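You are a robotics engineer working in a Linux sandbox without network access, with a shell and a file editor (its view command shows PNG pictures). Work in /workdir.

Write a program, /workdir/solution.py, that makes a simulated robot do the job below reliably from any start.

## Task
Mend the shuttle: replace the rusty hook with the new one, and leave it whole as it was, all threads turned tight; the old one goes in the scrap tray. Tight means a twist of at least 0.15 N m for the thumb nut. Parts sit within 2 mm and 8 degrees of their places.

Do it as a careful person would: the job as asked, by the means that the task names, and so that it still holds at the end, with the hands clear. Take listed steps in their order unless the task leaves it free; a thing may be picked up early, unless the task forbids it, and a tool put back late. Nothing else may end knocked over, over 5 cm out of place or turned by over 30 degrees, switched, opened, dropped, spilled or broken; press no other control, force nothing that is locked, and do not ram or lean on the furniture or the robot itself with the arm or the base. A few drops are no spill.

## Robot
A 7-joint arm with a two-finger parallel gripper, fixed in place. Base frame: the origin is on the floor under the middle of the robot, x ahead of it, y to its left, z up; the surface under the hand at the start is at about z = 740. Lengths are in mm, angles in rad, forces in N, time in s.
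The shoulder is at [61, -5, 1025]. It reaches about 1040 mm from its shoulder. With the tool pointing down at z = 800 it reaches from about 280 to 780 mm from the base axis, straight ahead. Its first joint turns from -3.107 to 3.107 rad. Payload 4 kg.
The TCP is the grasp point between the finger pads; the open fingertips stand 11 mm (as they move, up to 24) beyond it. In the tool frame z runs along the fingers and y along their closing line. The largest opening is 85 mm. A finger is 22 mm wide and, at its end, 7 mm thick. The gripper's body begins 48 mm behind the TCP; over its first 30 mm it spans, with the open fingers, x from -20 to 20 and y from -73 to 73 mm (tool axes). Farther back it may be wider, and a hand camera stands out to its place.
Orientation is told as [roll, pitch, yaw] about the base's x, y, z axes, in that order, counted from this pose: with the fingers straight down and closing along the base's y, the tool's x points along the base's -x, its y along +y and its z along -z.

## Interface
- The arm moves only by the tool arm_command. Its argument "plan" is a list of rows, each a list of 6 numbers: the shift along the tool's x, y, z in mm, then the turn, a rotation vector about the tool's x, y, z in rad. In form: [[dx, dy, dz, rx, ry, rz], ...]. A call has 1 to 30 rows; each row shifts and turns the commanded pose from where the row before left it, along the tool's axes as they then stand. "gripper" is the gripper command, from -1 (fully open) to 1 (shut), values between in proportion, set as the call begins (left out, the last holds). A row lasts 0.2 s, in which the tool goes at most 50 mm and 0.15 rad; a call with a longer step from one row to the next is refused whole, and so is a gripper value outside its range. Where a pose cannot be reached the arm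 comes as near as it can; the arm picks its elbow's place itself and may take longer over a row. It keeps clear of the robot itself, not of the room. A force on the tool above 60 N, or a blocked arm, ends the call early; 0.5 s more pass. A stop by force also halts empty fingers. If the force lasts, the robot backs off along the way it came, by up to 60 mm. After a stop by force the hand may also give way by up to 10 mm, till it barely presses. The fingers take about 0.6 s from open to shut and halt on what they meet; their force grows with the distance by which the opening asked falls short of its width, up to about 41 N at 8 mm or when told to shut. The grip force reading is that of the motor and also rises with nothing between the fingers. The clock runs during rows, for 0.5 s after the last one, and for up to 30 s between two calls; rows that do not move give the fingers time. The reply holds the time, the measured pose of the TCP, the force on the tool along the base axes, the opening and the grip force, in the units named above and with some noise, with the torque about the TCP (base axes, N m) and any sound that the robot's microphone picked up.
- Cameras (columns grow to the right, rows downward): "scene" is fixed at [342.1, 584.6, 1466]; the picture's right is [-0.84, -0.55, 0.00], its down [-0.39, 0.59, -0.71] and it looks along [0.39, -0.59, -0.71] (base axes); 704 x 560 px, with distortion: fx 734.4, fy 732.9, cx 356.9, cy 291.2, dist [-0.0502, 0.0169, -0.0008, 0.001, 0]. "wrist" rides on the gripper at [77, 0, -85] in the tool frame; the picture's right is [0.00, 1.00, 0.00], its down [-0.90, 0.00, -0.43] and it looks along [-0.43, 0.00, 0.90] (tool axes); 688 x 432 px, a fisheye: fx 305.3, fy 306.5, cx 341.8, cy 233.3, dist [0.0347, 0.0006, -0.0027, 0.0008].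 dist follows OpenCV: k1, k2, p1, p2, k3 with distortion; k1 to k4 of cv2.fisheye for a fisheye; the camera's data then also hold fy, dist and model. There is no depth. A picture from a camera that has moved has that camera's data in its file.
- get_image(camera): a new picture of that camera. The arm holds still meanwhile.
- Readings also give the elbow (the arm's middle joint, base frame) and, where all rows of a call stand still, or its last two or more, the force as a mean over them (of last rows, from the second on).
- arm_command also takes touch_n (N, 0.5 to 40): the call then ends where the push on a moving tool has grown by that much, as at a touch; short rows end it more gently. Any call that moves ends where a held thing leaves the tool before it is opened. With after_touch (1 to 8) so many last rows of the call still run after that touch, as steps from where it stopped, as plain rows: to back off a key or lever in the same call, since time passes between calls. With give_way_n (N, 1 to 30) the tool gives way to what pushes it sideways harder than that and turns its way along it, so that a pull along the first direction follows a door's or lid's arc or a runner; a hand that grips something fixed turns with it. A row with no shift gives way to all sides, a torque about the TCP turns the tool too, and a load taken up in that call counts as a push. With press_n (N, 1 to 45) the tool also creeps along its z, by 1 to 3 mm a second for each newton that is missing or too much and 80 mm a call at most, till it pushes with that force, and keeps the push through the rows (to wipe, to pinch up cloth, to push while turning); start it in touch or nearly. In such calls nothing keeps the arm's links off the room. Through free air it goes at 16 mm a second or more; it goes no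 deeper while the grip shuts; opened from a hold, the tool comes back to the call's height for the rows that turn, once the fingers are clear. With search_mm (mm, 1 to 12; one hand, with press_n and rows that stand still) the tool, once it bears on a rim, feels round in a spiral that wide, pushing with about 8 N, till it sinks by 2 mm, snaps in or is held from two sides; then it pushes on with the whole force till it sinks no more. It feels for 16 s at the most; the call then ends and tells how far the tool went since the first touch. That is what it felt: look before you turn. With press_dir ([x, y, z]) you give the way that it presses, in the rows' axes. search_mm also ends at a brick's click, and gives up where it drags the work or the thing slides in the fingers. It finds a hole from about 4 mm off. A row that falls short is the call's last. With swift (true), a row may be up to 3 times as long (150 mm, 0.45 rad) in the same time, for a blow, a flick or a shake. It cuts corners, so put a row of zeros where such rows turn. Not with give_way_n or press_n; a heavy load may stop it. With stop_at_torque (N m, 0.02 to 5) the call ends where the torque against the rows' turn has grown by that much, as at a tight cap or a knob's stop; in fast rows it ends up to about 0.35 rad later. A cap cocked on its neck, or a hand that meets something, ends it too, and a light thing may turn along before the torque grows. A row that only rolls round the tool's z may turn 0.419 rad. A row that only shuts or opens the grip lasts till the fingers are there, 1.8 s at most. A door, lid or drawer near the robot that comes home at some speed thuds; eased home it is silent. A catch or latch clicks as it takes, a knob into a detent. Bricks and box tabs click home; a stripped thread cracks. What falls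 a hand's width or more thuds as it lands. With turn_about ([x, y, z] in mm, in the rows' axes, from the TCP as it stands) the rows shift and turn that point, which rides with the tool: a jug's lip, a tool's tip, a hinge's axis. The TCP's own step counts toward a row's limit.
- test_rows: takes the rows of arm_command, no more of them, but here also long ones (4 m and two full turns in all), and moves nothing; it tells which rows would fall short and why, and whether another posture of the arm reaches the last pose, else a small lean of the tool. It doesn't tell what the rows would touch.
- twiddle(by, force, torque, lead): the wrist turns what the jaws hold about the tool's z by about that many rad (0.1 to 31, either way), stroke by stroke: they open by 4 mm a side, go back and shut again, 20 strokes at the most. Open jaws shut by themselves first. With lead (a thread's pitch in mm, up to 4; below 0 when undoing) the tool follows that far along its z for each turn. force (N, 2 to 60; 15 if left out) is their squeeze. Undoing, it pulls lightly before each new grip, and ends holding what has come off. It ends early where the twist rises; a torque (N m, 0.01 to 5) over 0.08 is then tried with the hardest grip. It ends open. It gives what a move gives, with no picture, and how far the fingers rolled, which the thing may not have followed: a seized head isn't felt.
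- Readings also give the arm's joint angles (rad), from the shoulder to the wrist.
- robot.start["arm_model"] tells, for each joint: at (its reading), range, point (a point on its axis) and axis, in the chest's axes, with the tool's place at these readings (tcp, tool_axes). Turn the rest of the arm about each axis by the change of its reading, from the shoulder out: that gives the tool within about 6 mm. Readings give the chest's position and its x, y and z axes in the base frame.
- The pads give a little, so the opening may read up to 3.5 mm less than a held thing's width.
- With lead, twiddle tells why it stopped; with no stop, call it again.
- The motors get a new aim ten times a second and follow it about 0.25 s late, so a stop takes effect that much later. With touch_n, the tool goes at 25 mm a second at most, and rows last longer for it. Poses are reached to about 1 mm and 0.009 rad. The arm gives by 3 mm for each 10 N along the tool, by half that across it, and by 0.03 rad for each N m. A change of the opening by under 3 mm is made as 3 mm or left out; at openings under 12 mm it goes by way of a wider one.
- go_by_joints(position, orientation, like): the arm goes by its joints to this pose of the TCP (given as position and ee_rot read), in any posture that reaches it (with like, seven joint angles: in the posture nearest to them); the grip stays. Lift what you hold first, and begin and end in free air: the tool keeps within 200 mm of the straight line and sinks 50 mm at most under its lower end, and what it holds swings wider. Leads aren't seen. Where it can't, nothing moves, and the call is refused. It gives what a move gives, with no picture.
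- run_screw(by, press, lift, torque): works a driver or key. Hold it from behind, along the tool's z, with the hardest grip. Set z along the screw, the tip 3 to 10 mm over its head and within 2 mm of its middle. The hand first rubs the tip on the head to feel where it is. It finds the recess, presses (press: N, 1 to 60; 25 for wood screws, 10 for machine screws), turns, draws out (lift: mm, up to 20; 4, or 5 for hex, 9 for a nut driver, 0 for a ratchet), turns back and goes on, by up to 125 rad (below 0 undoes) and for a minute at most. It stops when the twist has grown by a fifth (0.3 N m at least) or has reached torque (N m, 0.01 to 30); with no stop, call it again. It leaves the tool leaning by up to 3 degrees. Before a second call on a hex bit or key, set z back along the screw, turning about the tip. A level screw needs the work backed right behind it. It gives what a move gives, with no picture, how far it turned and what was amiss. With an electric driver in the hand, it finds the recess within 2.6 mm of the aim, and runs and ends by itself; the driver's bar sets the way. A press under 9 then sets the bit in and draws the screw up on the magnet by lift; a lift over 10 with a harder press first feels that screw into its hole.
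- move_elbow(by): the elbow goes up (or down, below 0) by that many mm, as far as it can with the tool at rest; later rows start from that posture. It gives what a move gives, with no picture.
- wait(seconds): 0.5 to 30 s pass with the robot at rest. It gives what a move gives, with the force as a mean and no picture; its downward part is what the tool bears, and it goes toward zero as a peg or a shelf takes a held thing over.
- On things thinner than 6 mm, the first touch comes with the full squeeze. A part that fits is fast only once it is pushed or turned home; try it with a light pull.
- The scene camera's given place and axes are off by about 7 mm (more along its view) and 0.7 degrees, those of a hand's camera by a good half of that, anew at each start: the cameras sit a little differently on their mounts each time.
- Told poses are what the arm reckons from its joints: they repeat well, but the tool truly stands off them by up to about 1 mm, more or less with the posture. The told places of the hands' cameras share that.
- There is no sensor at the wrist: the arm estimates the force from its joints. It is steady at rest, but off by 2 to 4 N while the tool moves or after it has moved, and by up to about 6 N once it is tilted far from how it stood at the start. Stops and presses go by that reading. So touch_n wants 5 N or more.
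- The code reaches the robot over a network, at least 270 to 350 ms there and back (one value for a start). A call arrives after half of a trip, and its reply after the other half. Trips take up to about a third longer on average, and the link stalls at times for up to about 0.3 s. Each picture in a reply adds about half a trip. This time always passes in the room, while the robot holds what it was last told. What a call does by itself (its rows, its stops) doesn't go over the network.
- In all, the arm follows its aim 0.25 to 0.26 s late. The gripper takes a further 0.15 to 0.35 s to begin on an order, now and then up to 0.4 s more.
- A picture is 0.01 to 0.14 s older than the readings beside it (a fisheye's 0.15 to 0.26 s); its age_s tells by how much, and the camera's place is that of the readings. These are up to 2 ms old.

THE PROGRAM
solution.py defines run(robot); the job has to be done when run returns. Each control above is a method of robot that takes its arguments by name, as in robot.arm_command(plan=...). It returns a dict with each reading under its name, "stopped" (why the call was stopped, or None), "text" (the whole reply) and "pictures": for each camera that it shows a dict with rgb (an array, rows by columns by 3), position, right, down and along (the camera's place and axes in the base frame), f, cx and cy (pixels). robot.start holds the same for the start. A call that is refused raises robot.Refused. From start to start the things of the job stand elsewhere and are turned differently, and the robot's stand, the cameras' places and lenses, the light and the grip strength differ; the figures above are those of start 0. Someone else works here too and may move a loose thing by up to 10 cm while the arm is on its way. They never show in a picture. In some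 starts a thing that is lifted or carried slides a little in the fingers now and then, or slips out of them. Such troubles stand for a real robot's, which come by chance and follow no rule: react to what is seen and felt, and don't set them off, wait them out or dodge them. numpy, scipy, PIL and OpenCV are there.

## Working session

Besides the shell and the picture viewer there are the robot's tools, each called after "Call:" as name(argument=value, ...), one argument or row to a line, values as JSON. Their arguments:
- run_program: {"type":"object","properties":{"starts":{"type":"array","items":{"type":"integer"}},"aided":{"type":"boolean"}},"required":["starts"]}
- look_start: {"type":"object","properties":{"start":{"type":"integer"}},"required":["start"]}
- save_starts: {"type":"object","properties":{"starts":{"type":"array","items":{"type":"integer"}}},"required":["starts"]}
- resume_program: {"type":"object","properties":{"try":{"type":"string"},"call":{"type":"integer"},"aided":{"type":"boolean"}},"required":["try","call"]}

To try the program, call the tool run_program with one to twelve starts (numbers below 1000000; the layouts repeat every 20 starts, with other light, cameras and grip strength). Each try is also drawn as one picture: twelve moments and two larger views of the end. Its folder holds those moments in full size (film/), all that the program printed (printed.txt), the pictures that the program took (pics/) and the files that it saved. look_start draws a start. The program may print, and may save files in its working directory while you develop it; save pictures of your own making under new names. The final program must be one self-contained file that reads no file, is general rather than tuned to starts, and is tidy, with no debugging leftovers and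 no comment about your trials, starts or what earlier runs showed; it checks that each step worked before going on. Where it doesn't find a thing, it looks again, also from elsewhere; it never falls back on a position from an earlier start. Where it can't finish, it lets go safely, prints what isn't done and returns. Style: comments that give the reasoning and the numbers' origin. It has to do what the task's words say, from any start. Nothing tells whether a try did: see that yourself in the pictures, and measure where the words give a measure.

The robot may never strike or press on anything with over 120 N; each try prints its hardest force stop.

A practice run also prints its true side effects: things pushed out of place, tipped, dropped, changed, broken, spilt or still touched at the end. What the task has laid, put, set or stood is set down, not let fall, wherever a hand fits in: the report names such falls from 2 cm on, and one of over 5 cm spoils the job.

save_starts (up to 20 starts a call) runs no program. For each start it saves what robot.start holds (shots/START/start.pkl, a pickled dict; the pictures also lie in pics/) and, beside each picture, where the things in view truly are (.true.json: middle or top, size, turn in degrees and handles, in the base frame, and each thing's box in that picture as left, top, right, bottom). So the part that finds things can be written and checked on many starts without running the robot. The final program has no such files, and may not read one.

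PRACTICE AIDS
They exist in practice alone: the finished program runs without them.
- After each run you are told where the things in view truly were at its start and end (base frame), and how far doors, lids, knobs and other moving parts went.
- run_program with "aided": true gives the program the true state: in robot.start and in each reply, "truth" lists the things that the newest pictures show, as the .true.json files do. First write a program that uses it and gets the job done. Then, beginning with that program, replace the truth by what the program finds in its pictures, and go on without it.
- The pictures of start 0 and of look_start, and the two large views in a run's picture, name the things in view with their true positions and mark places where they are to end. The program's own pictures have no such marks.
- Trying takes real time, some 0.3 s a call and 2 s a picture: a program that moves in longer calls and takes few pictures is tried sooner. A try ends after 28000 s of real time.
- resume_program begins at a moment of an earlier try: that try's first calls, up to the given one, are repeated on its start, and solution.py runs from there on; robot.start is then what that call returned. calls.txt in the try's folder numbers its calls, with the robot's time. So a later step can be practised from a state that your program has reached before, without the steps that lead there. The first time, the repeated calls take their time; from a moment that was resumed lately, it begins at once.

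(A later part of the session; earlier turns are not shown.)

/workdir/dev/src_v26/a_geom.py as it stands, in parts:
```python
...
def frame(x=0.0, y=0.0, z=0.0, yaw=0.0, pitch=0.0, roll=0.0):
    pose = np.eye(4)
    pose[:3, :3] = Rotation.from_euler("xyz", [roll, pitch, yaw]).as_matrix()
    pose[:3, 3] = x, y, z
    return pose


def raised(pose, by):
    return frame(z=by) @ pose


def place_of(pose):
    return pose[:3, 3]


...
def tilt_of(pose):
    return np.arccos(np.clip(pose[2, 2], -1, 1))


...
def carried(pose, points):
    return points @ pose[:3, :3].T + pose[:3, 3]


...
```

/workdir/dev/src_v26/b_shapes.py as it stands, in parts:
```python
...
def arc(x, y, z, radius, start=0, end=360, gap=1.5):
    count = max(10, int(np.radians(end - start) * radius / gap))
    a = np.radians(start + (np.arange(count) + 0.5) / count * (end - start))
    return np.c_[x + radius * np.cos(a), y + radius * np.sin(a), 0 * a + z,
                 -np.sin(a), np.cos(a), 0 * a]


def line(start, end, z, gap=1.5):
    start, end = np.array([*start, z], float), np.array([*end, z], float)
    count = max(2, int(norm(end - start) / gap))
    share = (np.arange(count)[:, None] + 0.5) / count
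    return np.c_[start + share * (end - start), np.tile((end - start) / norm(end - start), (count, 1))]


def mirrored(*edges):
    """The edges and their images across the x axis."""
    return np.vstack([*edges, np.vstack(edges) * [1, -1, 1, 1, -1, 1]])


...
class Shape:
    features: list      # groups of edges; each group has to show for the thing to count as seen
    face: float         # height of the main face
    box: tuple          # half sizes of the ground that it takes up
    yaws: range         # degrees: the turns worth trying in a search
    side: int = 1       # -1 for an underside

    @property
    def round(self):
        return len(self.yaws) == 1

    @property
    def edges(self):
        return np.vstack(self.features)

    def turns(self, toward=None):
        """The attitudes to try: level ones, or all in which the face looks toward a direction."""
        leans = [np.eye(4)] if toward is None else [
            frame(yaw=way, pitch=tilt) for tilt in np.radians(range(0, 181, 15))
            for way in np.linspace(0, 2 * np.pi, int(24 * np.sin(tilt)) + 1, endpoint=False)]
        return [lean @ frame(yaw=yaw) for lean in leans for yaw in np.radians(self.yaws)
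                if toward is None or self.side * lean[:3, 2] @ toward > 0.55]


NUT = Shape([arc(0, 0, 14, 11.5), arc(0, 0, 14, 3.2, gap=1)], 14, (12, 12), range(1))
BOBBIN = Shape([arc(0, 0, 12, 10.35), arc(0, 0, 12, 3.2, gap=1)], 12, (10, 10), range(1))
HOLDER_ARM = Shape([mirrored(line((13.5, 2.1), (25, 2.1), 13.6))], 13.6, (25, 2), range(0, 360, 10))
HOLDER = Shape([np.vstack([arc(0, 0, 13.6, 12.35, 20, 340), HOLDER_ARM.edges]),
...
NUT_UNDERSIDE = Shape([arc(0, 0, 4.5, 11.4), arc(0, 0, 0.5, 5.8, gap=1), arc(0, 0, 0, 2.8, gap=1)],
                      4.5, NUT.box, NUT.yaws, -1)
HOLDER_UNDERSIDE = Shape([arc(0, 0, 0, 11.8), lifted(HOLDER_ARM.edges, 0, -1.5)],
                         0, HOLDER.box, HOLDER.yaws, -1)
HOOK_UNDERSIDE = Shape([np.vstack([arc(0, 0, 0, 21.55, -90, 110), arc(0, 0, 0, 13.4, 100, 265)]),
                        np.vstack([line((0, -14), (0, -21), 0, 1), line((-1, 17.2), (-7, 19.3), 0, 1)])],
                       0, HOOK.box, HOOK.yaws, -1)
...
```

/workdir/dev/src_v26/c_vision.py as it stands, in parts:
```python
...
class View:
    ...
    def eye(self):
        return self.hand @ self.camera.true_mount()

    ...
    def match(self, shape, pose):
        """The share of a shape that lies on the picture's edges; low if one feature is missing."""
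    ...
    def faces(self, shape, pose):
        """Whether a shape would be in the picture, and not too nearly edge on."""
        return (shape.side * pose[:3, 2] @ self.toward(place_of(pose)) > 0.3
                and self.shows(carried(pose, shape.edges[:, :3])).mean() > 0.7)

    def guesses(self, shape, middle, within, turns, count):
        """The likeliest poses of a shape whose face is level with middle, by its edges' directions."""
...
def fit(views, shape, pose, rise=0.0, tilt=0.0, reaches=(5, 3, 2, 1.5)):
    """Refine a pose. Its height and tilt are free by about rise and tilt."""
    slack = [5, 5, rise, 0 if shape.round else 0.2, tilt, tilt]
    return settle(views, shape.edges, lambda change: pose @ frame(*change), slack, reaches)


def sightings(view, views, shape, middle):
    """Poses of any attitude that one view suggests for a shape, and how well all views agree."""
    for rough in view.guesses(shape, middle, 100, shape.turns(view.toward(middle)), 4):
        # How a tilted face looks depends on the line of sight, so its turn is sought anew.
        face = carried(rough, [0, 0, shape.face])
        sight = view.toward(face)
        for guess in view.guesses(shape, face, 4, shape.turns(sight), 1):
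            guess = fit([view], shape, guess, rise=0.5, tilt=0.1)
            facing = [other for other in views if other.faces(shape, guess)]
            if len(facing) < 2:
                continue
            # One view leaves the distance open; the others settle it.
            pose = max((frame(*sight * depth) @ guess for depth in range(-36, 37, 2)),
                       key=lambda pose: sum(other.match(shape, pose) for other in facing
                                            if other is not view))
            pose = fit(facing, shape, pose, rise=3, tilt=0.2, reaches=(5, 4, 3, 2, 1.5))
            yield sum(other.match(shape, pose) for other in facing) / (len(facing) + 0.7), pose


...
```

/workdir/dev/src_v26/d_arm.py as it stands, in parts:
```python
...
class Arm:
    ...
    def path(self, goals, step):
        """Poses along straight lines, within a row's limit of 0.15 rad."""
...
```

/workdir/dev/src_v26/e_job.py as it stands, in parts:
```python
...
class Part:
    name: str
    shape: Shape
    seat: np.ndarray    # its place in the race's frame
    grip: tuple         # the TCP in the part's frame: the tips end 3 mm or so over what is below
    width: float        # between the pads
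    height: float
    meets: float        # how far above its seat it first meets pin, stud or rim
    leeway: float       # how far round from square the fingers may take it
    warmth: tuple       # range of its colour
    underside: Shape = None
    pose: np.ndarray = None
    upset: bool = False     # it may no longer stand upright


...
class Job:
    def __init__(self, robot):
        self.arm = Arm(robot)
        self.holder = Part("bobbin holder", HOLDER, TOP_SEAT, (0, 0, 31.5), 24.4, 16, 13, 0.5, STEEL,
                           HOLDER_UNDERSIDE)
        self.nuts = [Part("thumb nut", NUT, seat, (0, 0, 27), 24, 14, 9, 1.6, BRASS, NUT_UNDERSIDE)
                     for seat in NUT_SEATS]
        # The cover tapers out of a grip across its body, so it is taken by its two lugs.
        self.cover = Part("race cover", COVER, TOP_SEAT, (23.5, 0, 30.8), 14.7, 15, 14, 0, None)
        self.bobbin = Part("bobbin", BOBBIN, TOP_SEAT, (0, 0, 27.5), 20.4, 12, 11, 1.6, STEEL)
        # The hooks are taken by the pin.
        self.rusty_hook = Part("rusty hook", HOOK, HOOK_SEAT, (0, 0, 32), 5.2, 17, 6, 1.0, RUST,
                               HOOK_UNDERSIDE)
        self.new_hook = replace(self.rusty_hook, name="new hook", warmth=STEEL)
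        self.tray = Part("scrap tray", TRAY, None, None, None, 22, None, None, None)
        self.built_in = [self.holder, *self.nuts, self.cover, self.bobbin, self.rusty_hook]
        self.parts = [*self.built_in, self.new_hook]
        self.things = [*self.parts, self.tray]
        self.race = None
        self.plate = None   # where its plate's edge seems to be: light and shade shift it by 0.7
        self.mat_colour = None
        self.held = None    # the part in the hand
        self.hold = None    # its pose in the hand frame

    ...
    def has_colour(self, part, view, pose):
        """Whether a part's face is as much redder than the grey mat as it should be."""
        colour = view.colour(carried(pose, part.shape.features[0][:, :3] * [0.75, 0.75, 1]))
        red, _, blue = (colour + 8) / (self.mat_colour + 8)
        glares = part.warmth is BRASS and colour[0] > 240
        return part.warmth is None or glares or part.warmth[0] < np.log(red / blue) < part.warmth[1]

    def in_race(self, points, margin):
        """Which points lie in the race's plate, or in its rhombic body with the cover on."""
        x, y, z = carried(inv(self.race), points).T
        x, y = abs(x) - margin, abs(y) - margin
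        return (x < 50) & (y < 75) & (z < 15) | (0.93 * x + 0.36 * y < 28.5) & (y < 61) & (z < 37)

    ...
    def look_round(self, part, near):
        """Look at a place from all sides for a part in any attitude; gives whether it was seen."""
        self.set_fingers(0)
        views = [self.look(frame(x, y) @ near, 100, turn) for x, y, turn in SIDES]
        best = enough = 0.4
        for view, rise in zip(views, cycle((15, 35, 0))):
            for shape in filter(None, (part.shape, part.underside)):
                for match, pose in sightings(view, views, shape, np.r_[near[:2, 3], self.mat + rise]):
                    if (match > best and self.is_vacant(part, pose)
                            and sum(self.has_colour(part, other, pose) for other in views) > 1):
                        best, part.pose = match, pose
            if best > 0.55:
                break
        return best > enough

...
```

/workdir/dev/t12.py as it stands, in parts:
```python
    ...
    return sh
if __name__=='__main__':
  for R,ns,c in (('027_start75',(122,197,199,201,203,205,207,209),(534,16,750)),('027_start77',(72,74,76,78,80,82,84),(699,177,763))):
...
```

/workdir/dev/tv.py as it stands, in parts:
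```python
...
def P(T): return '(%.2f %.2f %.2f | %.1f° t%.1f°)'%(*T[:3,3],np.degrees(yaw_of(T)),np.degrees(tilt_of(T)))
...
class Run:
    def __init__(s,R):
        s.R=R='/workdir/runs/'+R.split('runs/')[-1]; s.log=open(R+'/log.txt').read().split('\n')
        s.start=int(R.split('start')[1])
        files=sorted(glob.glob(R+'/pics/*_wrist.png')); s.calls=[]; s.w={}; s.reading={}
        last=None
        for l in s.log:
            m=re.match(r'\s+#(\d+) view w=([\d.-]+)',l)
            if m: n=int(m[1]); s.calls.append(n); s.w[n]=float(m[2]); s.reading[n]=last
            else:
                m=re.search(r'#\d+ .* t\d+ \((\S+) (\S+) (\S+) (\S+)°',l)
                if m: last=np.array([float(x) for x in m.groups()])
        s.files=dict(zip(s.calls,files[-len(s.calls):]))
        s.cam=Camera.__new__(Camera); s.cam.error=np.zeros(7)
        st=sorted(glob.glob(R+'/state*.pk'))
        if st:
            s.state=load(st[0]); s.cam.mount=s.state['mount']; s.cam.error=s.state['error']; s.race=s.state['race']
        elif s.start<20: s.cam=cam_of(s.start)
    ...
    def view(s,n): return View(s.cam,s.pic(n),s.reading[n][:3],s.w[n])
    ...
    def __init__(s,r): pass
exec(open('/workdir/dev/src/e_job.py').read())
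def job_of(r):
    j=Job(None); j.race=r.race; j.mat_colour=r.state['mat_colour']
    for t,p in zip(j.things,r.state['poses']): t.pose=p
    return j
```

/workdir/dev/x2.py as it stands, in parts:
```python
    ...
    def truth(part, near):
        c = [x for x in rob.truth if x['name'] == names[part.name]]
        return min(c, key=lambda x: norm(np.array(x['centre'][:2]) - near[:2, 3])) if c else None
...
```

View /workdir/pics/a.png

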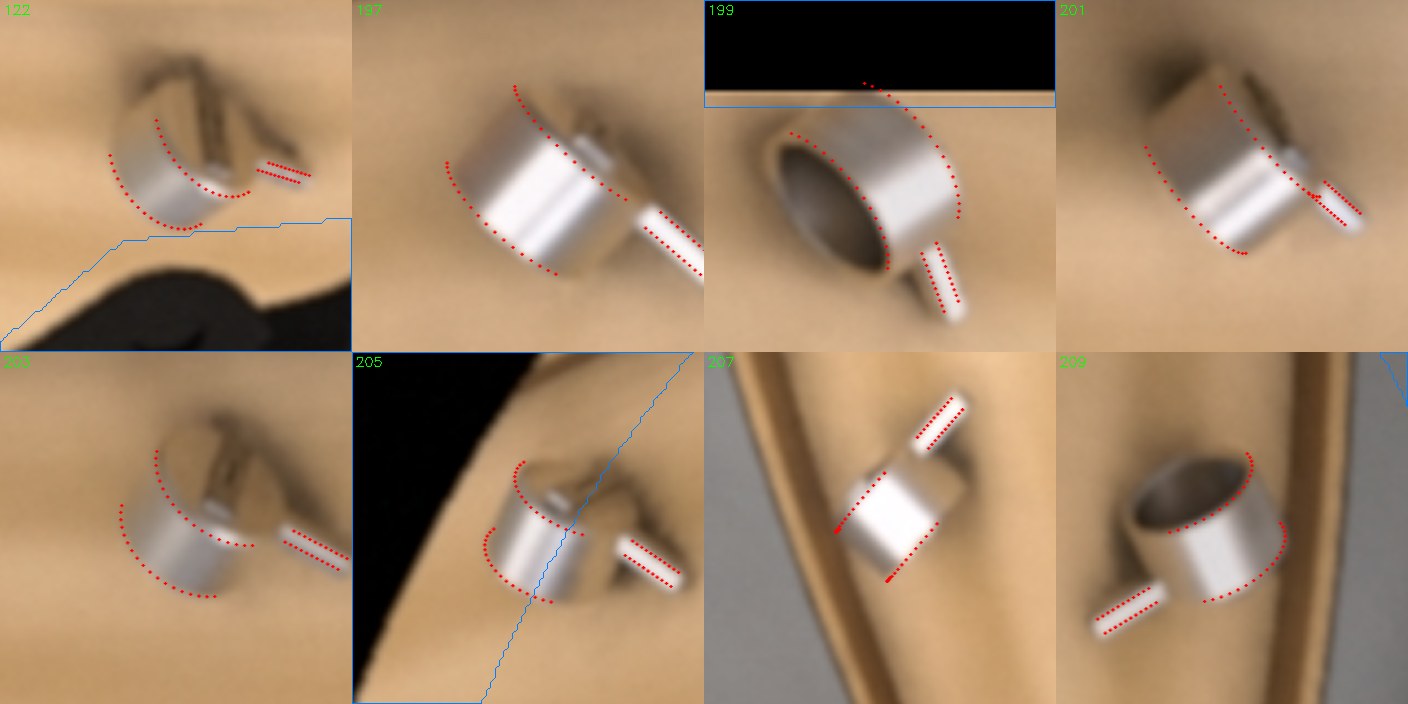

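View /workdir/pics/b.png

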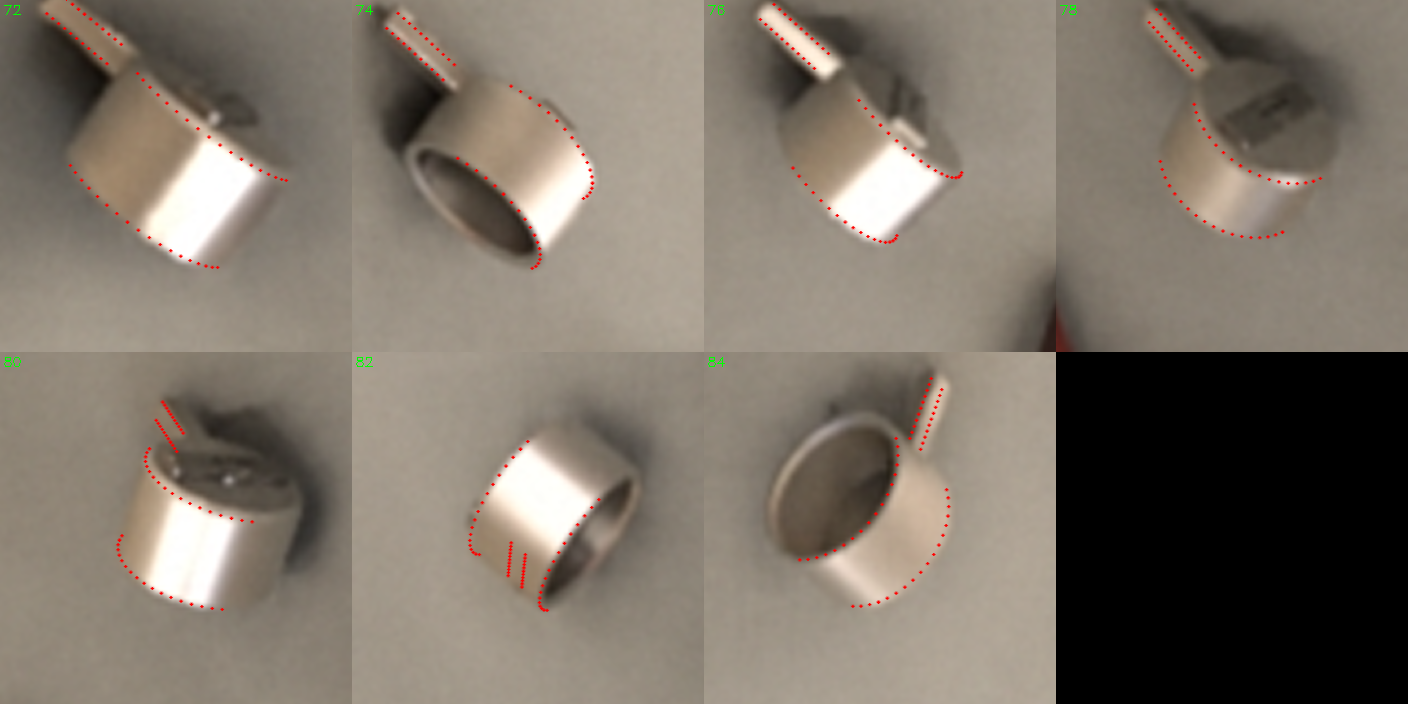

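```bash
cd /workdir; cat dev/cases.py; cat dev/t11.py; nproc; grep -c "> look_round" runs/02[1-7]*/log.txt | grep -v ":0"
```

```text
exec(open('/workdir/dev/tv.py').read())
import ast
def cases():
    out=[]
    for R in sorted(glob.glob('/workdir/runs/018_*')):
        r=Run(R); cur=None
        for l in r.log:
            m=re.match(r'EXP view (.*) (\d+) (\(.*\)|None)',l)
            if l.startswith('EXP drop'): cur=None
            if m and m[3]!='None':
                if cur is None: cur=dict(run=r,name=m[1],calls=[],truth=ast.literal_eval(m[3])); out.append(cur)
                cur['calls'].append(int(m[2]))
    return out
CASES=cases()
exec(open('/workdir/dev/cases.py').read())
cv2.setNumThreads(1)
CEN={'thumb nut':(0,0,7),'bobbin':(0,0,6),'bobbin holder':(7,0,8),'race cover':(0,0,7.5),'new hook':(4,0,9),'rusty hook':(4,0,9)}
for i in eval(sys.argv[1]):
    c=CASES[i]; r=c['run']; vs=[r.view(n) for n in c['calls']]; vs=[vs[k] for k in (0,1,2,3,5,4)]
    j=job_of(r); part=next(p for p in j.parts if p.name==c['name'])
    for p in j.parts: p.pose=None
    j.arm.grip=lambda w:None; it=cycle(vs); j.look=lambda *a: next(it); SIDES=[(0,0,0)]*6
    t=np.array(c['truth'][0]); t0=time.time()
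    near=frame(*(t[:2]+np.random.default_rng(i).uniform(-35,35,2)))
    log=[]; _s=globals().setdefault('_s',sightings)
    def sightings(*a):
        o=list(_s(*a)); log.extend(o); return o
    ok=j.look_round(part,near)
    def d(m,p): return '%.2f e%.1f t%.0f'%(m,norm(carried(p,np.array(CEN[c['name']]))-t),np.degrees(tilt_of(p)))
    log.sort(key=lambda x:-x[0]); out=[]; seen=[]
    for m,p in log:
        if any(norm(place_of(p-q))<2.5 and norm(p[:3,2]-q[:3,2])<.2 for q in seen): continue
        seen.append(p); out.append(d(m,p)+('*' if p is part.pose else ''))
    plan=''
    if ok:
        w=sorted(j.righting_grips(part),key=lambda w:w[0])
        if w:
            cost,hand,hold=w[0]; true=inv(hand)@part.pose
            plan='hand yaw %.0f tilt %.0f slope %.0f rel %.0f left %.0f'%tuple(np.degrees([yaw_of(hand),tilt_of(hand),np.arcsin(hand[2,1]),tilt_of(hold),tilt_of(inv(hold)@true)]))
        else: plan='NO WAY'
    print(i,c['name'][:10],c['truth'][2],ok,'|',' | '.join(out[:2]),'%.0fs'%(time.time()-t0),plan,flush=True)
2
runs/021_start56/log.txt:20
runs/021_start57/log.txt:9
runs/022_start58/log.txt:41
runs/022_start59/log.txt:16
runs/023_start61/log.txt:3
runs/024_start63/log.txt:2
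runs/024_start64/log.txt:2
runs/024_start65/log.txt:1
runs/024_start68/log.txt:7
runs/025_start68/log.txt:2
runs/027_start74/log.txt:8
runs/027_start75/log.txt:20
runs/027_start76/log.txt:4
runs/027_start77/log.txt:21
runs/027_start78/log.txt:4
runs/027_start79/log.txt:7
runs/027_start81/log.txt:1
runs/027_start82/log.txt:7
runs/027_start83/log.txt:6
```

```bash
cd /workdir; python3 - <<'E'
import re
def sub(f,a,b):
    s=open(f).read(); assert s.count(a)==1,(f,a,s.count(a)); open(f,'w').write(s.replace(a,b))
B='dev/src/b_shapes.py'; C='dev/src/c_vision.py'; J='dev/src/e_job.py'
sub(B,'''    side: int = 1       # -1 for an underside
''','''    side: int = 1       # -1 for an underside
    lying: np.ndarray = None    # for a thing that lies on its side: its own frame in this one
''')
sub(B,'''        leans = [np.eye(4)] if toward is None else [''','''        leans = [np.eye(4)] if toward is None or self.lying is not None else [''')
sub(B,'''

NUT = Shape(''','''

def holder_flank(side):
    """The holder on its side, where its ends mirror the ground and only flank and arm stand out."""
    # The arm rests on the ground, 25 degrees below level; the top is then 115 round from it.
    lying = frame(-6.8, 0, 12.35, roll=side * np.radians(65)) @ frame(pitch=np.pi / 2)
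    rims = np.vstack([arc(0, 0, z, 12.35, 115 * side - 65, 115 * side + 65) for z in (0, 13.6)])
    arm = np.vstack([line((13.5, 2.1 * side), (25, 2.1 * side), z, 1) for z in (10.6, 13.6)])
    features = [np.c_[carried(lying, edges[:, :3]), edges[:, 3:] @ lying[:3, :3].T] for edges in (rims, arm)]
    return Shape(features, 20, (8, 25), range(0, 360, 10), lying=lying)


NUT = Shape(''')
sub(C,'''            yield sum(other.match(shape, pose) for other in facing) / (len(facing) + 0.7), pose
''','''            match = sum(other.match(shape, pose) for other in facing) / (len(facing) + 0.7)
            yield match, pose if shape.lying is None else pose @ shape.lying
''')
sub(J,'''    underside: Shape = None
''','''    fallen: tuple = ()      # its shapes when it is upside down or on its side
''')
sub(J,'''                           HOLDER_UNDERSIDE)''','''                           (HOLDER_UNDERSIDE, holder_flank(1), holder_flank(-1)))''')
sub(J,'''BRASS, NUT_UNDERSIDE)''','''BRASS, (NUT_UNDERSIDE,))''')
sub(J,'''                               HOOK_UNDERSIDE)''','''                               (HOOK_UNDERSIDE,))''')
sub(J,'''filter(None, (part.shape, part.underside))''','''(part.shape, *part.fallen)''')
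E
cat > dev/t13.py <<'E'
exec(open('/workdir/dev/tv.py').read())
import ast
cv2.setNumThreads(1)
def rounds(pattern):
    for R in sorted(glob.glob('/workdir/runs/'+pattern)):
        if not os.path.exists(R+'/log.txt') or not glob.glob(R+'/state*.pk') or '025_' in R: continue
        r=Run(R)
        if len(glob.glob(R+'/pics/*_wrist.png'))!=len(r.calls)+1: print('skip',R); continue
        cur=None; truth={}; st=0
        for l in r.log:
            m=re.search(r'SAVED state (\d+)',l)
            if m: st=int(m[1])
            m=re.match(r'\s+truth (\{.*\})',l)
            if m: truth.update(ast.literal_eval(m[1]))
            m=re.search(r'> look_round\((.*), \((\S+) (\S+) ',l)
            if m: cur=dict(run=r,name=m[1],near=frame(float(m[2]),float(m[3])),calls=[],st=st)
            m=re.match(r'\s+#(\d+) view',l)
            if m and cur: cur['calls'].append(int(m[1]))
            m=re.search(r'< look_round.* = (\w+) pose (.*) in race',l)
            if m and cur: cur.update(ok=m[1],pose=m[2],truth=dict(truth)); yield cur; cur=None
if __name__=='__main__':
  for c in rounds(sys.argv[1]):
    if c['name']!='bobbin holder' or len(c['calls'])!=7: continue
    r=c['run']; j=job_of(r); part=j.holder; vs=[r.view(n) for n in c['calls']]; t0=time.time()
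    out=[]
    for v,rise in zip(vs,cycle((15,35,0))):
        for sh in part.fallen[1:]:
            out+=[(m,p,k) for k in [vs.index(v)] for m,p in sightings(v,vs,sh,np.r_[c['near'][:2,3],j.mat+rise])]
    out.sort(key=lambda x:-x[0]); t=c['truth'].get('bobbin holder')
    def d(m,p,k): return '%.2f v%d e%.0f %s col%d'%(m,k,norm(carried(p,np.array([7,0,8]))-t[0]) if t else -1,P(inv(j.race)@p),sum(j.has_colour(part,v,p) for v in vs))
    good=[o for o in out if t and norm(carried(o[1],np.array([7,0,8]))-t[0])<8]; bad=[o for o in out if not any(o is g for g in good)]
    print(r.R[-11:],c['calls'][0],t and t[2],'dist %.0f'%norm(c['near'][:2,3]-t[0][:2]) if t else '',c['ok'],'| good',len([g for g in good if g[0]>0.4]),d(*good[0]) if good else '-','| bad',d(*bad[0]) if bad else '-','%.0fs'%(time.time()-t0),flush=True)
E
(timeout 560 python3 dev/t13.py '027_start75' > /tmp/a.txt 2>&1 &) ; timeout 560 python3 dev/t13.py '027_start77' > /tmp/b.txt 2>&1; sleep 5; cat /tmp/a.txt /tmp/b.txt
```

```text
027_start75 38 90 dist 99 True | good 0 - | bad 0.28 v1 e100 (-36.05 -6.27 3.55 | 89.8° t94.8°) col7 12s
Traceback (most recent call last):
  File "/workdir/dev/t13.py", line 28, in <module>
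    out+=[(m,p,k) for k in [vs.index(v)] for m,p in sightings(v,vs,sh,np.r_[c['near'][:2,3],j.mat+rise])]
                                                    ~~~~~~~~~^^^^^^^^^^^^^^^^^^^^^^^^^^^^^^^^^^^^^^^^^^^
  File "<string>", line 388, in sightings
  File "<string>", line 323, in guesses
ValueError: max() iterable argument is empty
```

```bash
cd /workdir; python3 - <<'E'
def sub(f,a,b):
    s=open(f).read(); assert s.count(a)==1,(f,a,s.count(a)); open(f,'w').write(s.replace(a,b))
B='dev/src/b_shapes.py'
s=open(B).read(); i=s.index('        leans = [np.eye(4)] if'); j=s.index('def holder_flank')
s=s[:i]+'''        turns = [frame(yaw=yaw) for yaw in np.radians(self.yaws)]
        if toward is None or self.lying is not None:
            return turns
        leans = [frame(yaw=way, pitch=tilt) for tilt in np.radians(range(0, 181, 15))
                 for way in np.linspace(0, 2 * np.pi, int(24 * np.sin(tilt)) + 1, endpoint=False)]
        return [lean @ turn for lean in leans if self.side * lean[:3, 2] @ toward > 0.55 for turn in turns]


'''+s[j:]
open(B,'w').write(s)
E
(timeout 570 python3 dev/t13.py '027_start75' > /tmp/a.txt 2>&1 &) ; timeout 570 python3 dev/t13.py '027_start77' > /tmp/b.txt 2>&1; sleep 5; cat /tmp/a.txt /tmp/b.txt
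```

```text
027_start75 38 90 dist 99 True | good 0 - | bad 0.28 v1 e100 (-36.05 -6.27 3.55 | 89.8° t94.8°) col7 20s
027_start75 59 90 dist 162 False | good 0 - | bad 0.33 v5 e96 (-35.85 14.62 6.39 | -91.0° t95.9°) col7 20s
027_start75 122 90 dist 138 False | good 0 - | bad 0.34 v4 e85 (-37.62 20.88 2.74 | 93.2° t80.4°) col7 16s
027_start75 137 90 dist 242 False | good 0 - | bad 0.33 v3 e197 (65.07 -10.27 4.32 | -92.5° t99.4°) col6 14s
027_start75 152 90 dist 261 False | good 0 - | bad 0.38 v5 e374 (73.61 -260.43 7.12 | -4.5° t103.8°) col7 13s
027_start75 167 90 dist 328 False | good 0 - | bad 0.39 v3 e376 (88.97 -246.66 -4.80 | 179.7° t83.4°) col5 16s
027_start75 182 90 dist 166 False | good 0 - | bad 0.43 v5 e115 (-17.51 85.65 -0.42 | -2.2° t81.3°) col6 15s
027_start75 197 90 dist 76 False | good 5 0.58 v3 e2 (-124.00 70.73 -1.13 | -138.7° t87.6°) col4 | bad 0.40 v3 e157 (-99.55 -86.56 -10.40 | -90.3° t100.6°) col3 14s
027_start75 213 90 dist 162 False | good 0 - | bad 0.32 v3 e203 (64.08 -28.51 3.35 | -93.2° t95.0°) col6 15s
027_start75 280 90 dist 138 False | good 0 - | bad 0.33 v1 e89 (-37.81 11.25 3.05 | 93.4° t78.8°) col7 15s
027_start75 295 90 dist 242 False | good 0 - | bad 0.33 v1 e190 (64.73 -6.57 4.18 | 91.2° t97.9°) col5 14s
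027_start75 310 90 dist 261 False | good 0 - | bad 0.40 v6 e379 (80.75 -246.48 -4.63 | -1.7° t83.5°) col6 13s
027_start75 325 90 dist 328 False | good 0 - | bad 0.40 v5 e379 (93.39 -246.51 -4.86 | -178.5° t84.1°) col5 15s
027_start75 340 90 dist 166 False | good 0 - | bad 0.34 v5 e117 (-15.32 86.12 0.14 | -1.9° t82.3°) col6 14s
027_start75 355 90 dist 76 False | good 5 0.58 v6 e1 (-124.12 70.89 -0.97 | -138.6° t88.0°) col5 | bad 0.39 v3 e139 (-99.25 -68.20 -8.14 | -91.4° t102.2°) col3 13s
027_start75 371 90 dist 162 False | good 0 - | bad 0.34 v4 e105 (-26.20 11.88 23.20 | -107.2° t95.5°) col7 14s
027_start75 434 90 dist 138 False | good 0 - | bad 0.33 v0 e178 (39.54 4.80 -0.48 | 87.3° t74.4°) col7 14s
027_start77 38 180 dist 58 True | good 0 0.23 v5 e3 (-73.14 59.40 7.42 | 142.5° t82.8°) col7 | bad 0.41 v2 e103 (-36.56 -31.41 0.67 | -92.6° t87.7°) col7 19s
027_start77 72 90 dist 2 True | good 2 0.45 v2 e1 (80.23 121.79 12.15 | 53.7° t92.9°) col7 | bad 0.35 v0 e102 (54.60 219.51 -2.08 | -86.4° t96.8°) col0 21s
027_start77 94 90 dist 110 False | good 0 - | bad 0.31 v6 e168 (-40.17 33.66 14.19 | -84.8° t95.0°) col7 16s
027_start77 159 90 dist 152 False | good 0 - | bad 0.31 v3 e177 (-29.17 6.19 24.73 | -105.4° t85.6°) col6 15s
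027_start77 174 90 dist 123 True | good 0 - | bad 0.30 v1 e130 (65.58 -10.22 5.98 | 93.5° t103.1°) col6 14s
027_start77 194 90 dist 184 False | good 0 - | bad 0.32 v3 e165 (-38.45 22.07 13.48 | 85.9° t96.5°) col7 15s
027_start77 261 90 dist 152 False | good 0 - | bad 0.31 v3 e165 (-34.46 18.54 5.33 | 89.9° t101.3°) col7 15s
027_start77 276 90 dist 123 True | good 0 - | bad 0.34 v6 e166 (217.87 26.93 -11.83 | 73.1° t93.1°) col7 14s
027_start77 296 90 dist 180 False | good 0 - | bad 0.32 v5 e181 (-34.72 5.90 3.62 | -88.5° t95.1°) col7 15s
027_start77 363 90 dist 152 False | good 0 - | bad 0.29 v0 e118 (39.58 5.09 0.24 | 87.9° t74.5°) col7 15s
027_start77 378 90 dist 123 False | good 0 - | bad 0.34 v6 e158 (217.22 39.17 -11.10 | 73.9° t94.7°) col7 14s
027_start77 393 90 dist 306 False | good 0 - | bad 0.38 v6 e315 (78.37 -184.42 -0.87 | 0.2° t95.4°) col6 12s
027_start77 408 90 dist 292 False | good 0 - | bad 0.36 v5 e377 (96.54 -246.55 -5.02 | -175.8° t84.9°) col6 13s
027_start77 423 90 dist 288 False | good 0 - | bad 0.41 v3 e280 (-76.69 -102.15 -17.54 | 89.5° t79.2°) col2 11s
027_start77 438 90 dist 103 True | good 0 - | bad 0.32 v1 e172 (-56.32 215.25 15.16 | 91.1° t104.5°) col0 14s
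027_start77 476 0 dist 7 True | good 0 - | bad 0.38 v6 e85 (77.11 -243.81 -1.62 | 4.9° t99.6°) col5 13s
027_start77 504 180 dist 23 True | good 0 0.28 v2 e5 (-4.99 -204.50 3.96 | -49.9° t70.2°) col7 | bad 0.38 v3 e86 (69.98 -245.13 -2.03 | -0.3° t90.7°) col6 12s
027_start77 534 0 dist 22 True | good 0 0.15 v2 e5 (-43.49 -226.68 14.34 | 113.3° t92.7°) col7 | bad 0.29 v1 e40 (-96.79 -254.73 5.70 | 93.3° t98.8°) col7 14s
```

```bash
cd /workdir; cat > dev/t14.py <<'E'
__name__='x'; exec(open('/workdir/dev/t13.py').read())
def lying(view, views, shape, ground):
    for guess in view.guesses(shape, ground + [0,0,shape.face], 150, shape.turns(), 3):
        facing=[o for o in views if o.faces(shape,guess)]
        if len(facing)>1:
            pose=fit(facing,shape,guess,rise=0.3,tilt=0.0)
            yield sum(o.match(shape,pose) for o in facing)/(len(facing)+0.7), pose@shape.lying
for c in rounds(sys.argv[1]):
    if c['name']!='bobbin holder' or len(c['calls'])!=7: continue
    r=c['run']; j=job_of(r); part=j.holder; vs=[r.view(n) for n in c['calls']]; t0=time.time()
    out=[]
    for k,v in enumerate(vs):
        for sh in part.fallen[1:]:
          for rise in (0,-13):
            out+=[(m,p,k) for m,p in lying(v,vs,sh,np.r_[c['near'][:2,3],j.mat+rise])]
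    out.sort(key=lambda x:-x[0]); t=c['truth'].get('bobbin holder')
    def d(m,p,k): return '%.2f v%d e%.0f %s col%d'%(m,k,norm(carried(p,np.array([7,0,8]))-t[0]) if t else -1,P(inv(j.race)@p),sum(j.has_colour(part,v,p) for v in vs))
    good=[o for o in out if t and norm(carried(o[1],np.array([7,0,8]))-t[0])<8]; bad=[o for o in out if not any(o is g for g in good)]
    print(r.R[-11:],c['calls'][0],t and t[2],'dist %.0f'%norm(c['near'][:2,3]-t[0][:2]) if t else '',c['ok'],'| good',len([g for g in good if g[0]>0.4]),d(*good[0]) if good else '-','| bad',d(*bad[0]) if bad else '-','%.0fs'%(time.time()-t0),flush=True)
E
(timeout 570 python3 dev/t14.py '027_start75' > /tmp/a.txt 2>&1 &) ; timeout 570 python3 dev/t14.py '027_start77' > /tmp/b.txt 2>&1; sleep 5; cat /tmp/a.txt /tmp/b.txt
```

```text
027_start75 38 90 dist 99 True | good 0 - | bad 0.26 v0 e174 (12.11 169.49 -0.90 | -176.0° t90.0°) col0 16s
027_start75 59 90 dist 162 False | good 0 - | bad 0.22 v0 e185 (36.32 -9.54 -0.03 | -84.5° t90.0°) col5 15s
027_start75 122 90 dist 138 False | good 0 - | bad 0.22 v4 e85 (-49.76 45.44 -0.52 | -94.2° t90.0°) col5 16s
027_start75 137 90 dist 242 False | good 0 - | bad 0.23 v3 e362 (245.63 80.98 12.35 | -95.1° t90.0°) col6 21s
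027_start75 152 90 dist 261 False | good 0 - | bad 0.31 v6 e380 (95.43 -244.05 -0.84 | -169.4° t90.0°) col4 15s
027_start75 167 90 dist 328 False | good 0 - | bad 0.27 v2 e322 (79.92 -175.13 12.44 | -7.9° t90.0°) col5 17s
027_start75 182 90 dist 166 False | good 0 - | bad 0.25 v5 e156 (-3.85 158.84 11.89 | 179.9° t90.0°) col0 15s
027_start75 197 90 dist 76 False | good 2 0.58 v5 e2 (-124.65 70.76 -0.87 | -138.1° t90.0°) col4 | bad 0.26 v5 e103 (-23.93 20.84 -0.91 | -86.6° t90.0°) col7 14s
027_start75 213 90 dist 162 False | good 0 - | bad 0.22 v5 e174 (36.16 14.12 -0.23 | 78.9° t90.0°) col6 15s
027_start75 280 90 dist 138 False | good 0 - | bad 0.24 v4 e85 (-49.88 44.79 -0.37 | -94.1° t90.0°) col6 15s
027_start75 295 90 dist 242 False | good 0 - | bad 0.25 v6 e334 (195.62 8.91 12.27 | -78.0° t90.0°) col3 20s
027_start75 310 90 dist 261 False | good 0 - | bad 0.31 v6 e379 (95.00 -243.92 -0.88 | -169.4° t90.0°) col4 15s
027_start75 325 90 dist 328 False | good 0 - | bad 0.29 v1 e194 (61.77 -24.69 -0.66 | 94.4° t90.0°) col7 18s
027_start75 340 90 dist 166 False | good 0 - | bad 0.26 v0 e251 (-1.34 290.19 12.17 | 177.3° t90.0°) col0 15s
027_start75 355 90 dist 76 False | good 6 0.57 v0 e2 (-124.44 71.02 -0.74 | -138.0° t90.0°) col4 | bad 0.30 v6 e11 (-106.08 50.19 -0.71 | -139.3° t90.0°) col4 14s
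027_start75 371 90 dist 162 False | good 0 - | bad 0.21 v4 e95 (-32.25 19.46 12.22 | -98.0° t90.0°) col6 15s
027_start75 434 90 dist 138 False | good 0 - | bad 0.22 v4 e84 (-36.56 40.53 -0.30 | -87.5° t90.0°) col6 15s
027_start77 38 180 dist 58 True | good 0 - | bad 0.27 v0 e132 (-17.38 158.30 11.90 | 2.3° t90.0°) col0 15s
027_start77 72 90 dist 2 True | good 1 0.45 v6 e1 (80.70 121.90 12.37 | 54.2° t90.0°) col7 | bad 0.27 v4 e116 (53.22 234.91 -1.01 | -86.7° t90.0°) col0 15s
027_start77 94 90 dist 110 False | good 0 0.15 v5 e3 (88.94 110.03 12.20 | 42.3° t90.0°) col7 | bad 0.24 v0 e99 (13.98 182.14 -0.59 | 179.6° t90.0°) col6 15s
027_start77 159 90 dist 152 False | good 0 0.11 v5 e8 (86.57 107.73 12.26 | 49.3° t90.0°) col7 | bad 0.22 v1 e209 (-36.74 -43.96 -0.31 | 85.1° t90.0°) col7 16s
027_start77 174 90 dist 123 True | good 0 - | bad 0.39 v2 e169 (246.93 48.46 -0.66 | -89.6° t90.0°) col7 15s
027_start77 194 90 dist 184 False | good 0 - | bad 0.28 v2 e314 (75.81 -182.76 -0.68 | -15.0° t90.0°) col6 15s
027_start77 261 90 dist 152 False | good 0 0.06 v5 e3 (89.90 110.91 12.19 | 49.3° t90.0°) col7 | bad 0.21 v1 e203 (-36.94 -35.65 -0.14 | 86.4° t90.0°) col7 15s
027_start77 276 90 dist 123 True | good 0 - | bad 0.37 v2 e169 (247.00 48.64 -0.63 | -90.4° t90.0°) col7 14s
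027_start77 296 90 dist 180 False | good 0 - | bad 0.23 v4 e190 (-51.73 -3.44 -0.88 | -94.4° t90.0°) col5 15s
027_start77 363 90 dist 152 False | good 0 - | bad 0.23 v1 e203 (-36.96 -35.66 -0.14 | 87.4° t90.0°) col7 15s
027_start77 378 90 dist 123 False | good 0 - | bad 0.35 v2 e169 (246.89 47.89 -0.66 | -90.2° t90.0°) col7 14s
027_start77 393 90 dist 306 False | good 0 - | bad 0.28 v6 e315 (92.38 -185.80 -0.63 | 174.4° t90.0°) col6 15s
027_start77 408 90 dist 292 False | good 0 - | bad 0.29 v6 e271 (200.66 -125.67 -0.55 | 79.7° t90.0°) col5 15s
027_start77 423 90 dist 288 False | good 0 - | bad 0.22 v3 e161 (-19.37 18.51 -0.64 | -64.3° t90.0°) col5 14s
027_start77 438 90 dist 103 True | good 0 0.07 v5 e8 (76.18 128.20 12.37 | 4.2° t90.0°) col7 | bad 0.27 v5 e94 (14.72 159.10 11.94 | 178.1° t90.0°) col0 15s
027_start77 476 0 dist 7 True | good 0 - | bad 0.26 v5 e86 (93.29 -264.31 -0.86 | -173.4° t90.0°) col7 15s
027_start77 504 180 dist 23 True | good 0 0.13 v2 e2 (-3.81 -205.05 12.10 | -58.6° t90.0°) col7 | bad 0.30 v6 e92 (77.43 -245.31 -0.81 | 0.2° t90.0°) col5 15s
027_start77 534 0 dist 22 True | good 0 - | bad 0.24 v4 e58 (-95.81 -268.07 -0.55 | -89.6° t90.0°) col7 14s
```

```bash
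cd /workdir; cat > dev/t15.py <<'E'
__name__='x'; exec(open('/workdir/dev/t13.py').read())
def flank(side, span, sides, end, gap=1.5):
    lying = frame(-6.8, 0, 12.35, roll=side * np.radians(65)) @ frame(pitch=np.pi / 2)
    rims = [arc(0, 0, z, 12.35, 115 * side - span, 115 * side + span) for z in (0, 13.6)]
    arm = [line((13.5, 2.1 * side), (26, 2.1 * side), z, 1) for z in (10.4, 13.6)]
    if end: arm.append(np.array([[27.2,2.1*side,z,0,0,1] for z in (11.3,12,12.7)]))
    f=[np.c_[carried(lying, e[:, :3]), e[:, 3:] @ lying[:3, :3].T] for e in map(np.vstack,(rims, arm))]
    if sides: f[0]=np.vstack([f[0],mirrored(line((-6,12.4),(6,12.4),13.5,gap))])
    return Shape(f, 20, (8, 25), range(0, 360, 10), lying=lying)
V={'base':(65,0,0),'end':(65,0,1),'sides':(65,1,1),'span80':(85,0,1),'span50':(50,0,1)}
sel={'027_start75':(38,122,182,197,310,325,355),'027_start77':(38,72,94,174,423,438,504),'022_start58':None}
for R in sys.argv[1:]:
  for c in rounds(R):
    if c['name']!='bobbin holder' or len(c['calls'])<6: continue
    t=c['truth'].get('bobbin holder')
    if sel[R] is None:
        if t[2]!=90: continue
    elif c['calls'][0] not in sel[R]: continue
    r=c['run']; j=job_of(r); part=j.holder; vs=[r.view(n) for n in c['calls']]; s=''
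    for name,a in V.items():
        out=[]
        for v,rise in zip(vs,cycle((15,35,0))):
            for sh in (flank(1,*a),flank(-1,*a)):
                out+=[(m,p) for m,p in sightings(v,vs,sh,np.r_[c['near'][:2,3],j.mat+rise]) if abs(tilt_of(p)-1.57)<.12]
        good=[m for m,p in out if norm(carried(p,np.array([7,0,8]))-t[0])<4]; bad=[m for m,p in out if norm(carried(p,np.array([7,0,8]))-t[0])>=4 and not j.in_race(place_of(raised(p,13.5)),-3)]
        s+=' | %s %d %.2f / %.2f'%(name,sum(m>.35 for m in good),max(good,default=0),max(bad,default=0))
    print(R[-2:],c['calls'][0],t[2],'dist %.0f'%norm(c['near'][:2,3]-t[0][:2]),s,flush=True)
E
(timeout 1500 python3 dev/t15.py 027_start75 022_start58 > /tmp/a.txt 2>&1 &) ; timeout 575 python3 dev/t15.py '027_start77' > /tmp/b.txt 2>&1; cat /tmp/a.txt /tmp/b.txt
```

```text
75 38 90 dist 99  | base 0 0.00 / 0.32 | end 0 0.00 / 0.29 | sides 0 0.00 / 0.26 | span80 0 0.00 / 0.27 | span50 0 0.00 / 0.32
75 122 90 dist 138  | base 0 0.00 / 0.26 | end 0 0.00 / 0.25 | sides 0 0.00 / 0.24 | span80 0 0.00 / 0.27 | span50 0 0.00 / 0.32
75 182 90 dist 166  | base 0 0.00 / 0.35 | end 0 0.00 / 0.33 | sides 0 0.00 / 0.24 | span80 0 0.00 / 0.29 | span50 0 0.00 / 0.37
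75 197 90 dist 76  | base 6 0.59 / 0.38 | end 6 0.57 / 0.37 | sides 8 0.52 / 0.30 | span80 7 0.53 / 0.32 | span50 6 0.60 / 0.39
75 310 90 dist 261  | base 0 0.00 / 0.38 | end 0 0.00 / 0.40 | sides 0 0.00 / 0.31 | span80 0 0.00 / 0.36 | span50 0 0.00 / 0.42
75 325 90 dist 328  | base 0 0.00 / 0.41 | end 0 0.00 / 0.41 | sides 0 0.00 / 0.30 | span80 0 0.00 / 0.37 | span50 0 0.00 / 0.42
77 38 180 dist 58  | base 0 0.00 / 0.33 | end 0 0.00 / 0.33 | sides 0 0.17 / 0.30 | span80 0 0.00 / 0.32 | span50 0 0.00 / 0.38
77 72 90 dist 2  | base 2 0.46 / 0.33 | end 2 0.46 / 0.31 | sides 4 0.42 / 0.23 | span80 3 0.43 / 0.26 | span50 1 0.49 / 0.33
77 94 90 dist 110  | base 0 0.00 / 0.30 | end 0 0.00 / 0.27 | sides 0 0.00 / 0.23 | span80 0 0.00 / 0.24 | span50 0 0.00 / 0.26
77 174 90 dist 123  | base 0 0.00 / 0.33 | end 0 0.00 / 0.25 | sides 0 0.00 / 0.22 | span80 0 0.00 / 0.24 | span50 0 0.00 / 0.40
77 423 90 dist 288  | base 0 0.00 / 0.37 | end 0 0.00 / 0.36 | sides 0 0.00 / 0.26 | span80 0 0.00 / 0.30 | span50 0 0.00 / 0.39
77 438 90 dist 103  | base 0 0.00 / 0.37 | end 0 0.00 / 0.32 | sides 1 0.44 / 0.26 | span80 0 0.00 / 0.34 | span50 0 0.00 / 0.44
77 504 180 dist 23  | base 0 0.00 / 0.39 | end 0 0.00 / 0.37 | sides 0 0.26 / 0.31 | span80 0 0.00 / 0.32 | span50 0 0.00 / 0.36
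```

```bash
cd /workdir; sleep 200; cat /tmp/a.txt | tail -4; pkill -f t15.py; python3 - <<'E'
s=open('dev/t15.py').read()
s=s.replace("def flank(side, span, sides, end, gap=1.5):","def flank(side, span, sides, end, one=0, gap=1.5):")
s=s.replace("    return Shape(f, 20","    if one: f=[np.vstack(f)]\n    return Shape(f, 20")
s=s.replace("V={'base':(65,0,0),'end':(65,0,1),'sides':(65,1,1),'span80':(85,0,1),'span50':(50,0,1)}","V={'two':(65,1,0),'one':(65,1,0,1),'one55':(55,1,0,1)}")
open('dev/t15.py','w').write(s)
E
(timeout 1500 python3 dev/t15.py 022_start58 027_start75 > /tmp/a.txt 2>&1 &) ; timeout 370 python3 dev/t15.py '027_start77' > /tmp/b.txt 2>&1; cat /tmp/a.txt /tmp/b.txt
```

```text
58 927 90 dist 93  | base 0 0.00 / 0.18 | end 0 0.00 / 0.21 | sides 0 0.00 / 0.19 | span80 0 0.00 / 0.20 | span50 0 0.00 / 0.24
58 953 90 dist 144  | base 0 0.00 / 0.26 | end 0 0.00 / 0.24 | sides 0 0.00 / 0.21 | span80 0 0.00 / 0.27 | span50 0 0.00 / 0.24
58 980 90 dist 145  | base 0 0.00 / 0.19 | end 0 0.00 / 0.20 | sides 0 0.00 / 0.15 | span80 0 0.00 / 0.14 | span50 0 0.00 / 0.18
58 1047 90 dist 145  | base 0 0.00 / 0.34 | end 0 0.00 / 0.33 | sides 0 0.00 / 0.25 | span80 0 0.00 / 0.26 | span50 0 0.00 / 0.35
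58 927 90 dist 93  | two 0 0.00 / 0.23 | one 0 0.00 / 0.20 | one55 0 0.00 / 0.21
58 953 90 dist 144  | two 0 0.00 / 0.22 | one 0 0.00 / 0.27 | one55 0 0.00 / 0.28
58 980 90 dist 145  | two 0 0.00 / 0.22 | one 0 0.00 / 0.22 | one55 0 0.00 / 0.23
58 1047 90 dist 145  | two 0 0.00 / 0.25 | one 0 0.00 / 0.28 | one55 0 0.00 / 0.29
58 1062 90 dist 185  | two 0 0.00 / 0.17 | one 0 0.00 / 0.17 | one55 0 0.00 / 0.18
58 1077 90 dist 205  | two 0 0.00 / 0.16 | one 0 0.00 / 0.22 | one55 0 0.00 / 0.19
58 1092 90 dist 314  | two 0 0.00 / 0.32 | one 0 0.00 / 0.34 | one55 0 0.00 / 0.35
77 38 180 dist 58  | two 0 0.21 / 0.31 | one 0 0.26 / 0.35 | one55 0 0.26 / 0.33
77 72 90 dist 2  | two 3 0.41 / 0.24 | one 3 0.45 / 0.25 | one55 3 0.47 / 0.25
77 94 90 dist 110  | two 0 0.00 / 0.27 | one 0 0.00 / 0.29 | one55 0 0.33 / 0.27
77 174 90 dist 123  | two 0 0.00 / 0.23 | one 0 0.00 / 0.25 | one55 0 0.00 / 0.25
77 423 90 dist 288  | two 0 0.00 / 0.26 | one 0 0.00 / 0.28 | one55 0 0.00 / 0.29
77 438 90 dist 103  | two 1 0.45 / 0.26 | one 1 0.45 / 0.32 | one55 1 0.45 / 0.33
77 504 180 dist 23  | two 0 0.00 / 0.32 | one 0 0.00 / 0.32 | one55 0 0.27 / 0.31
```

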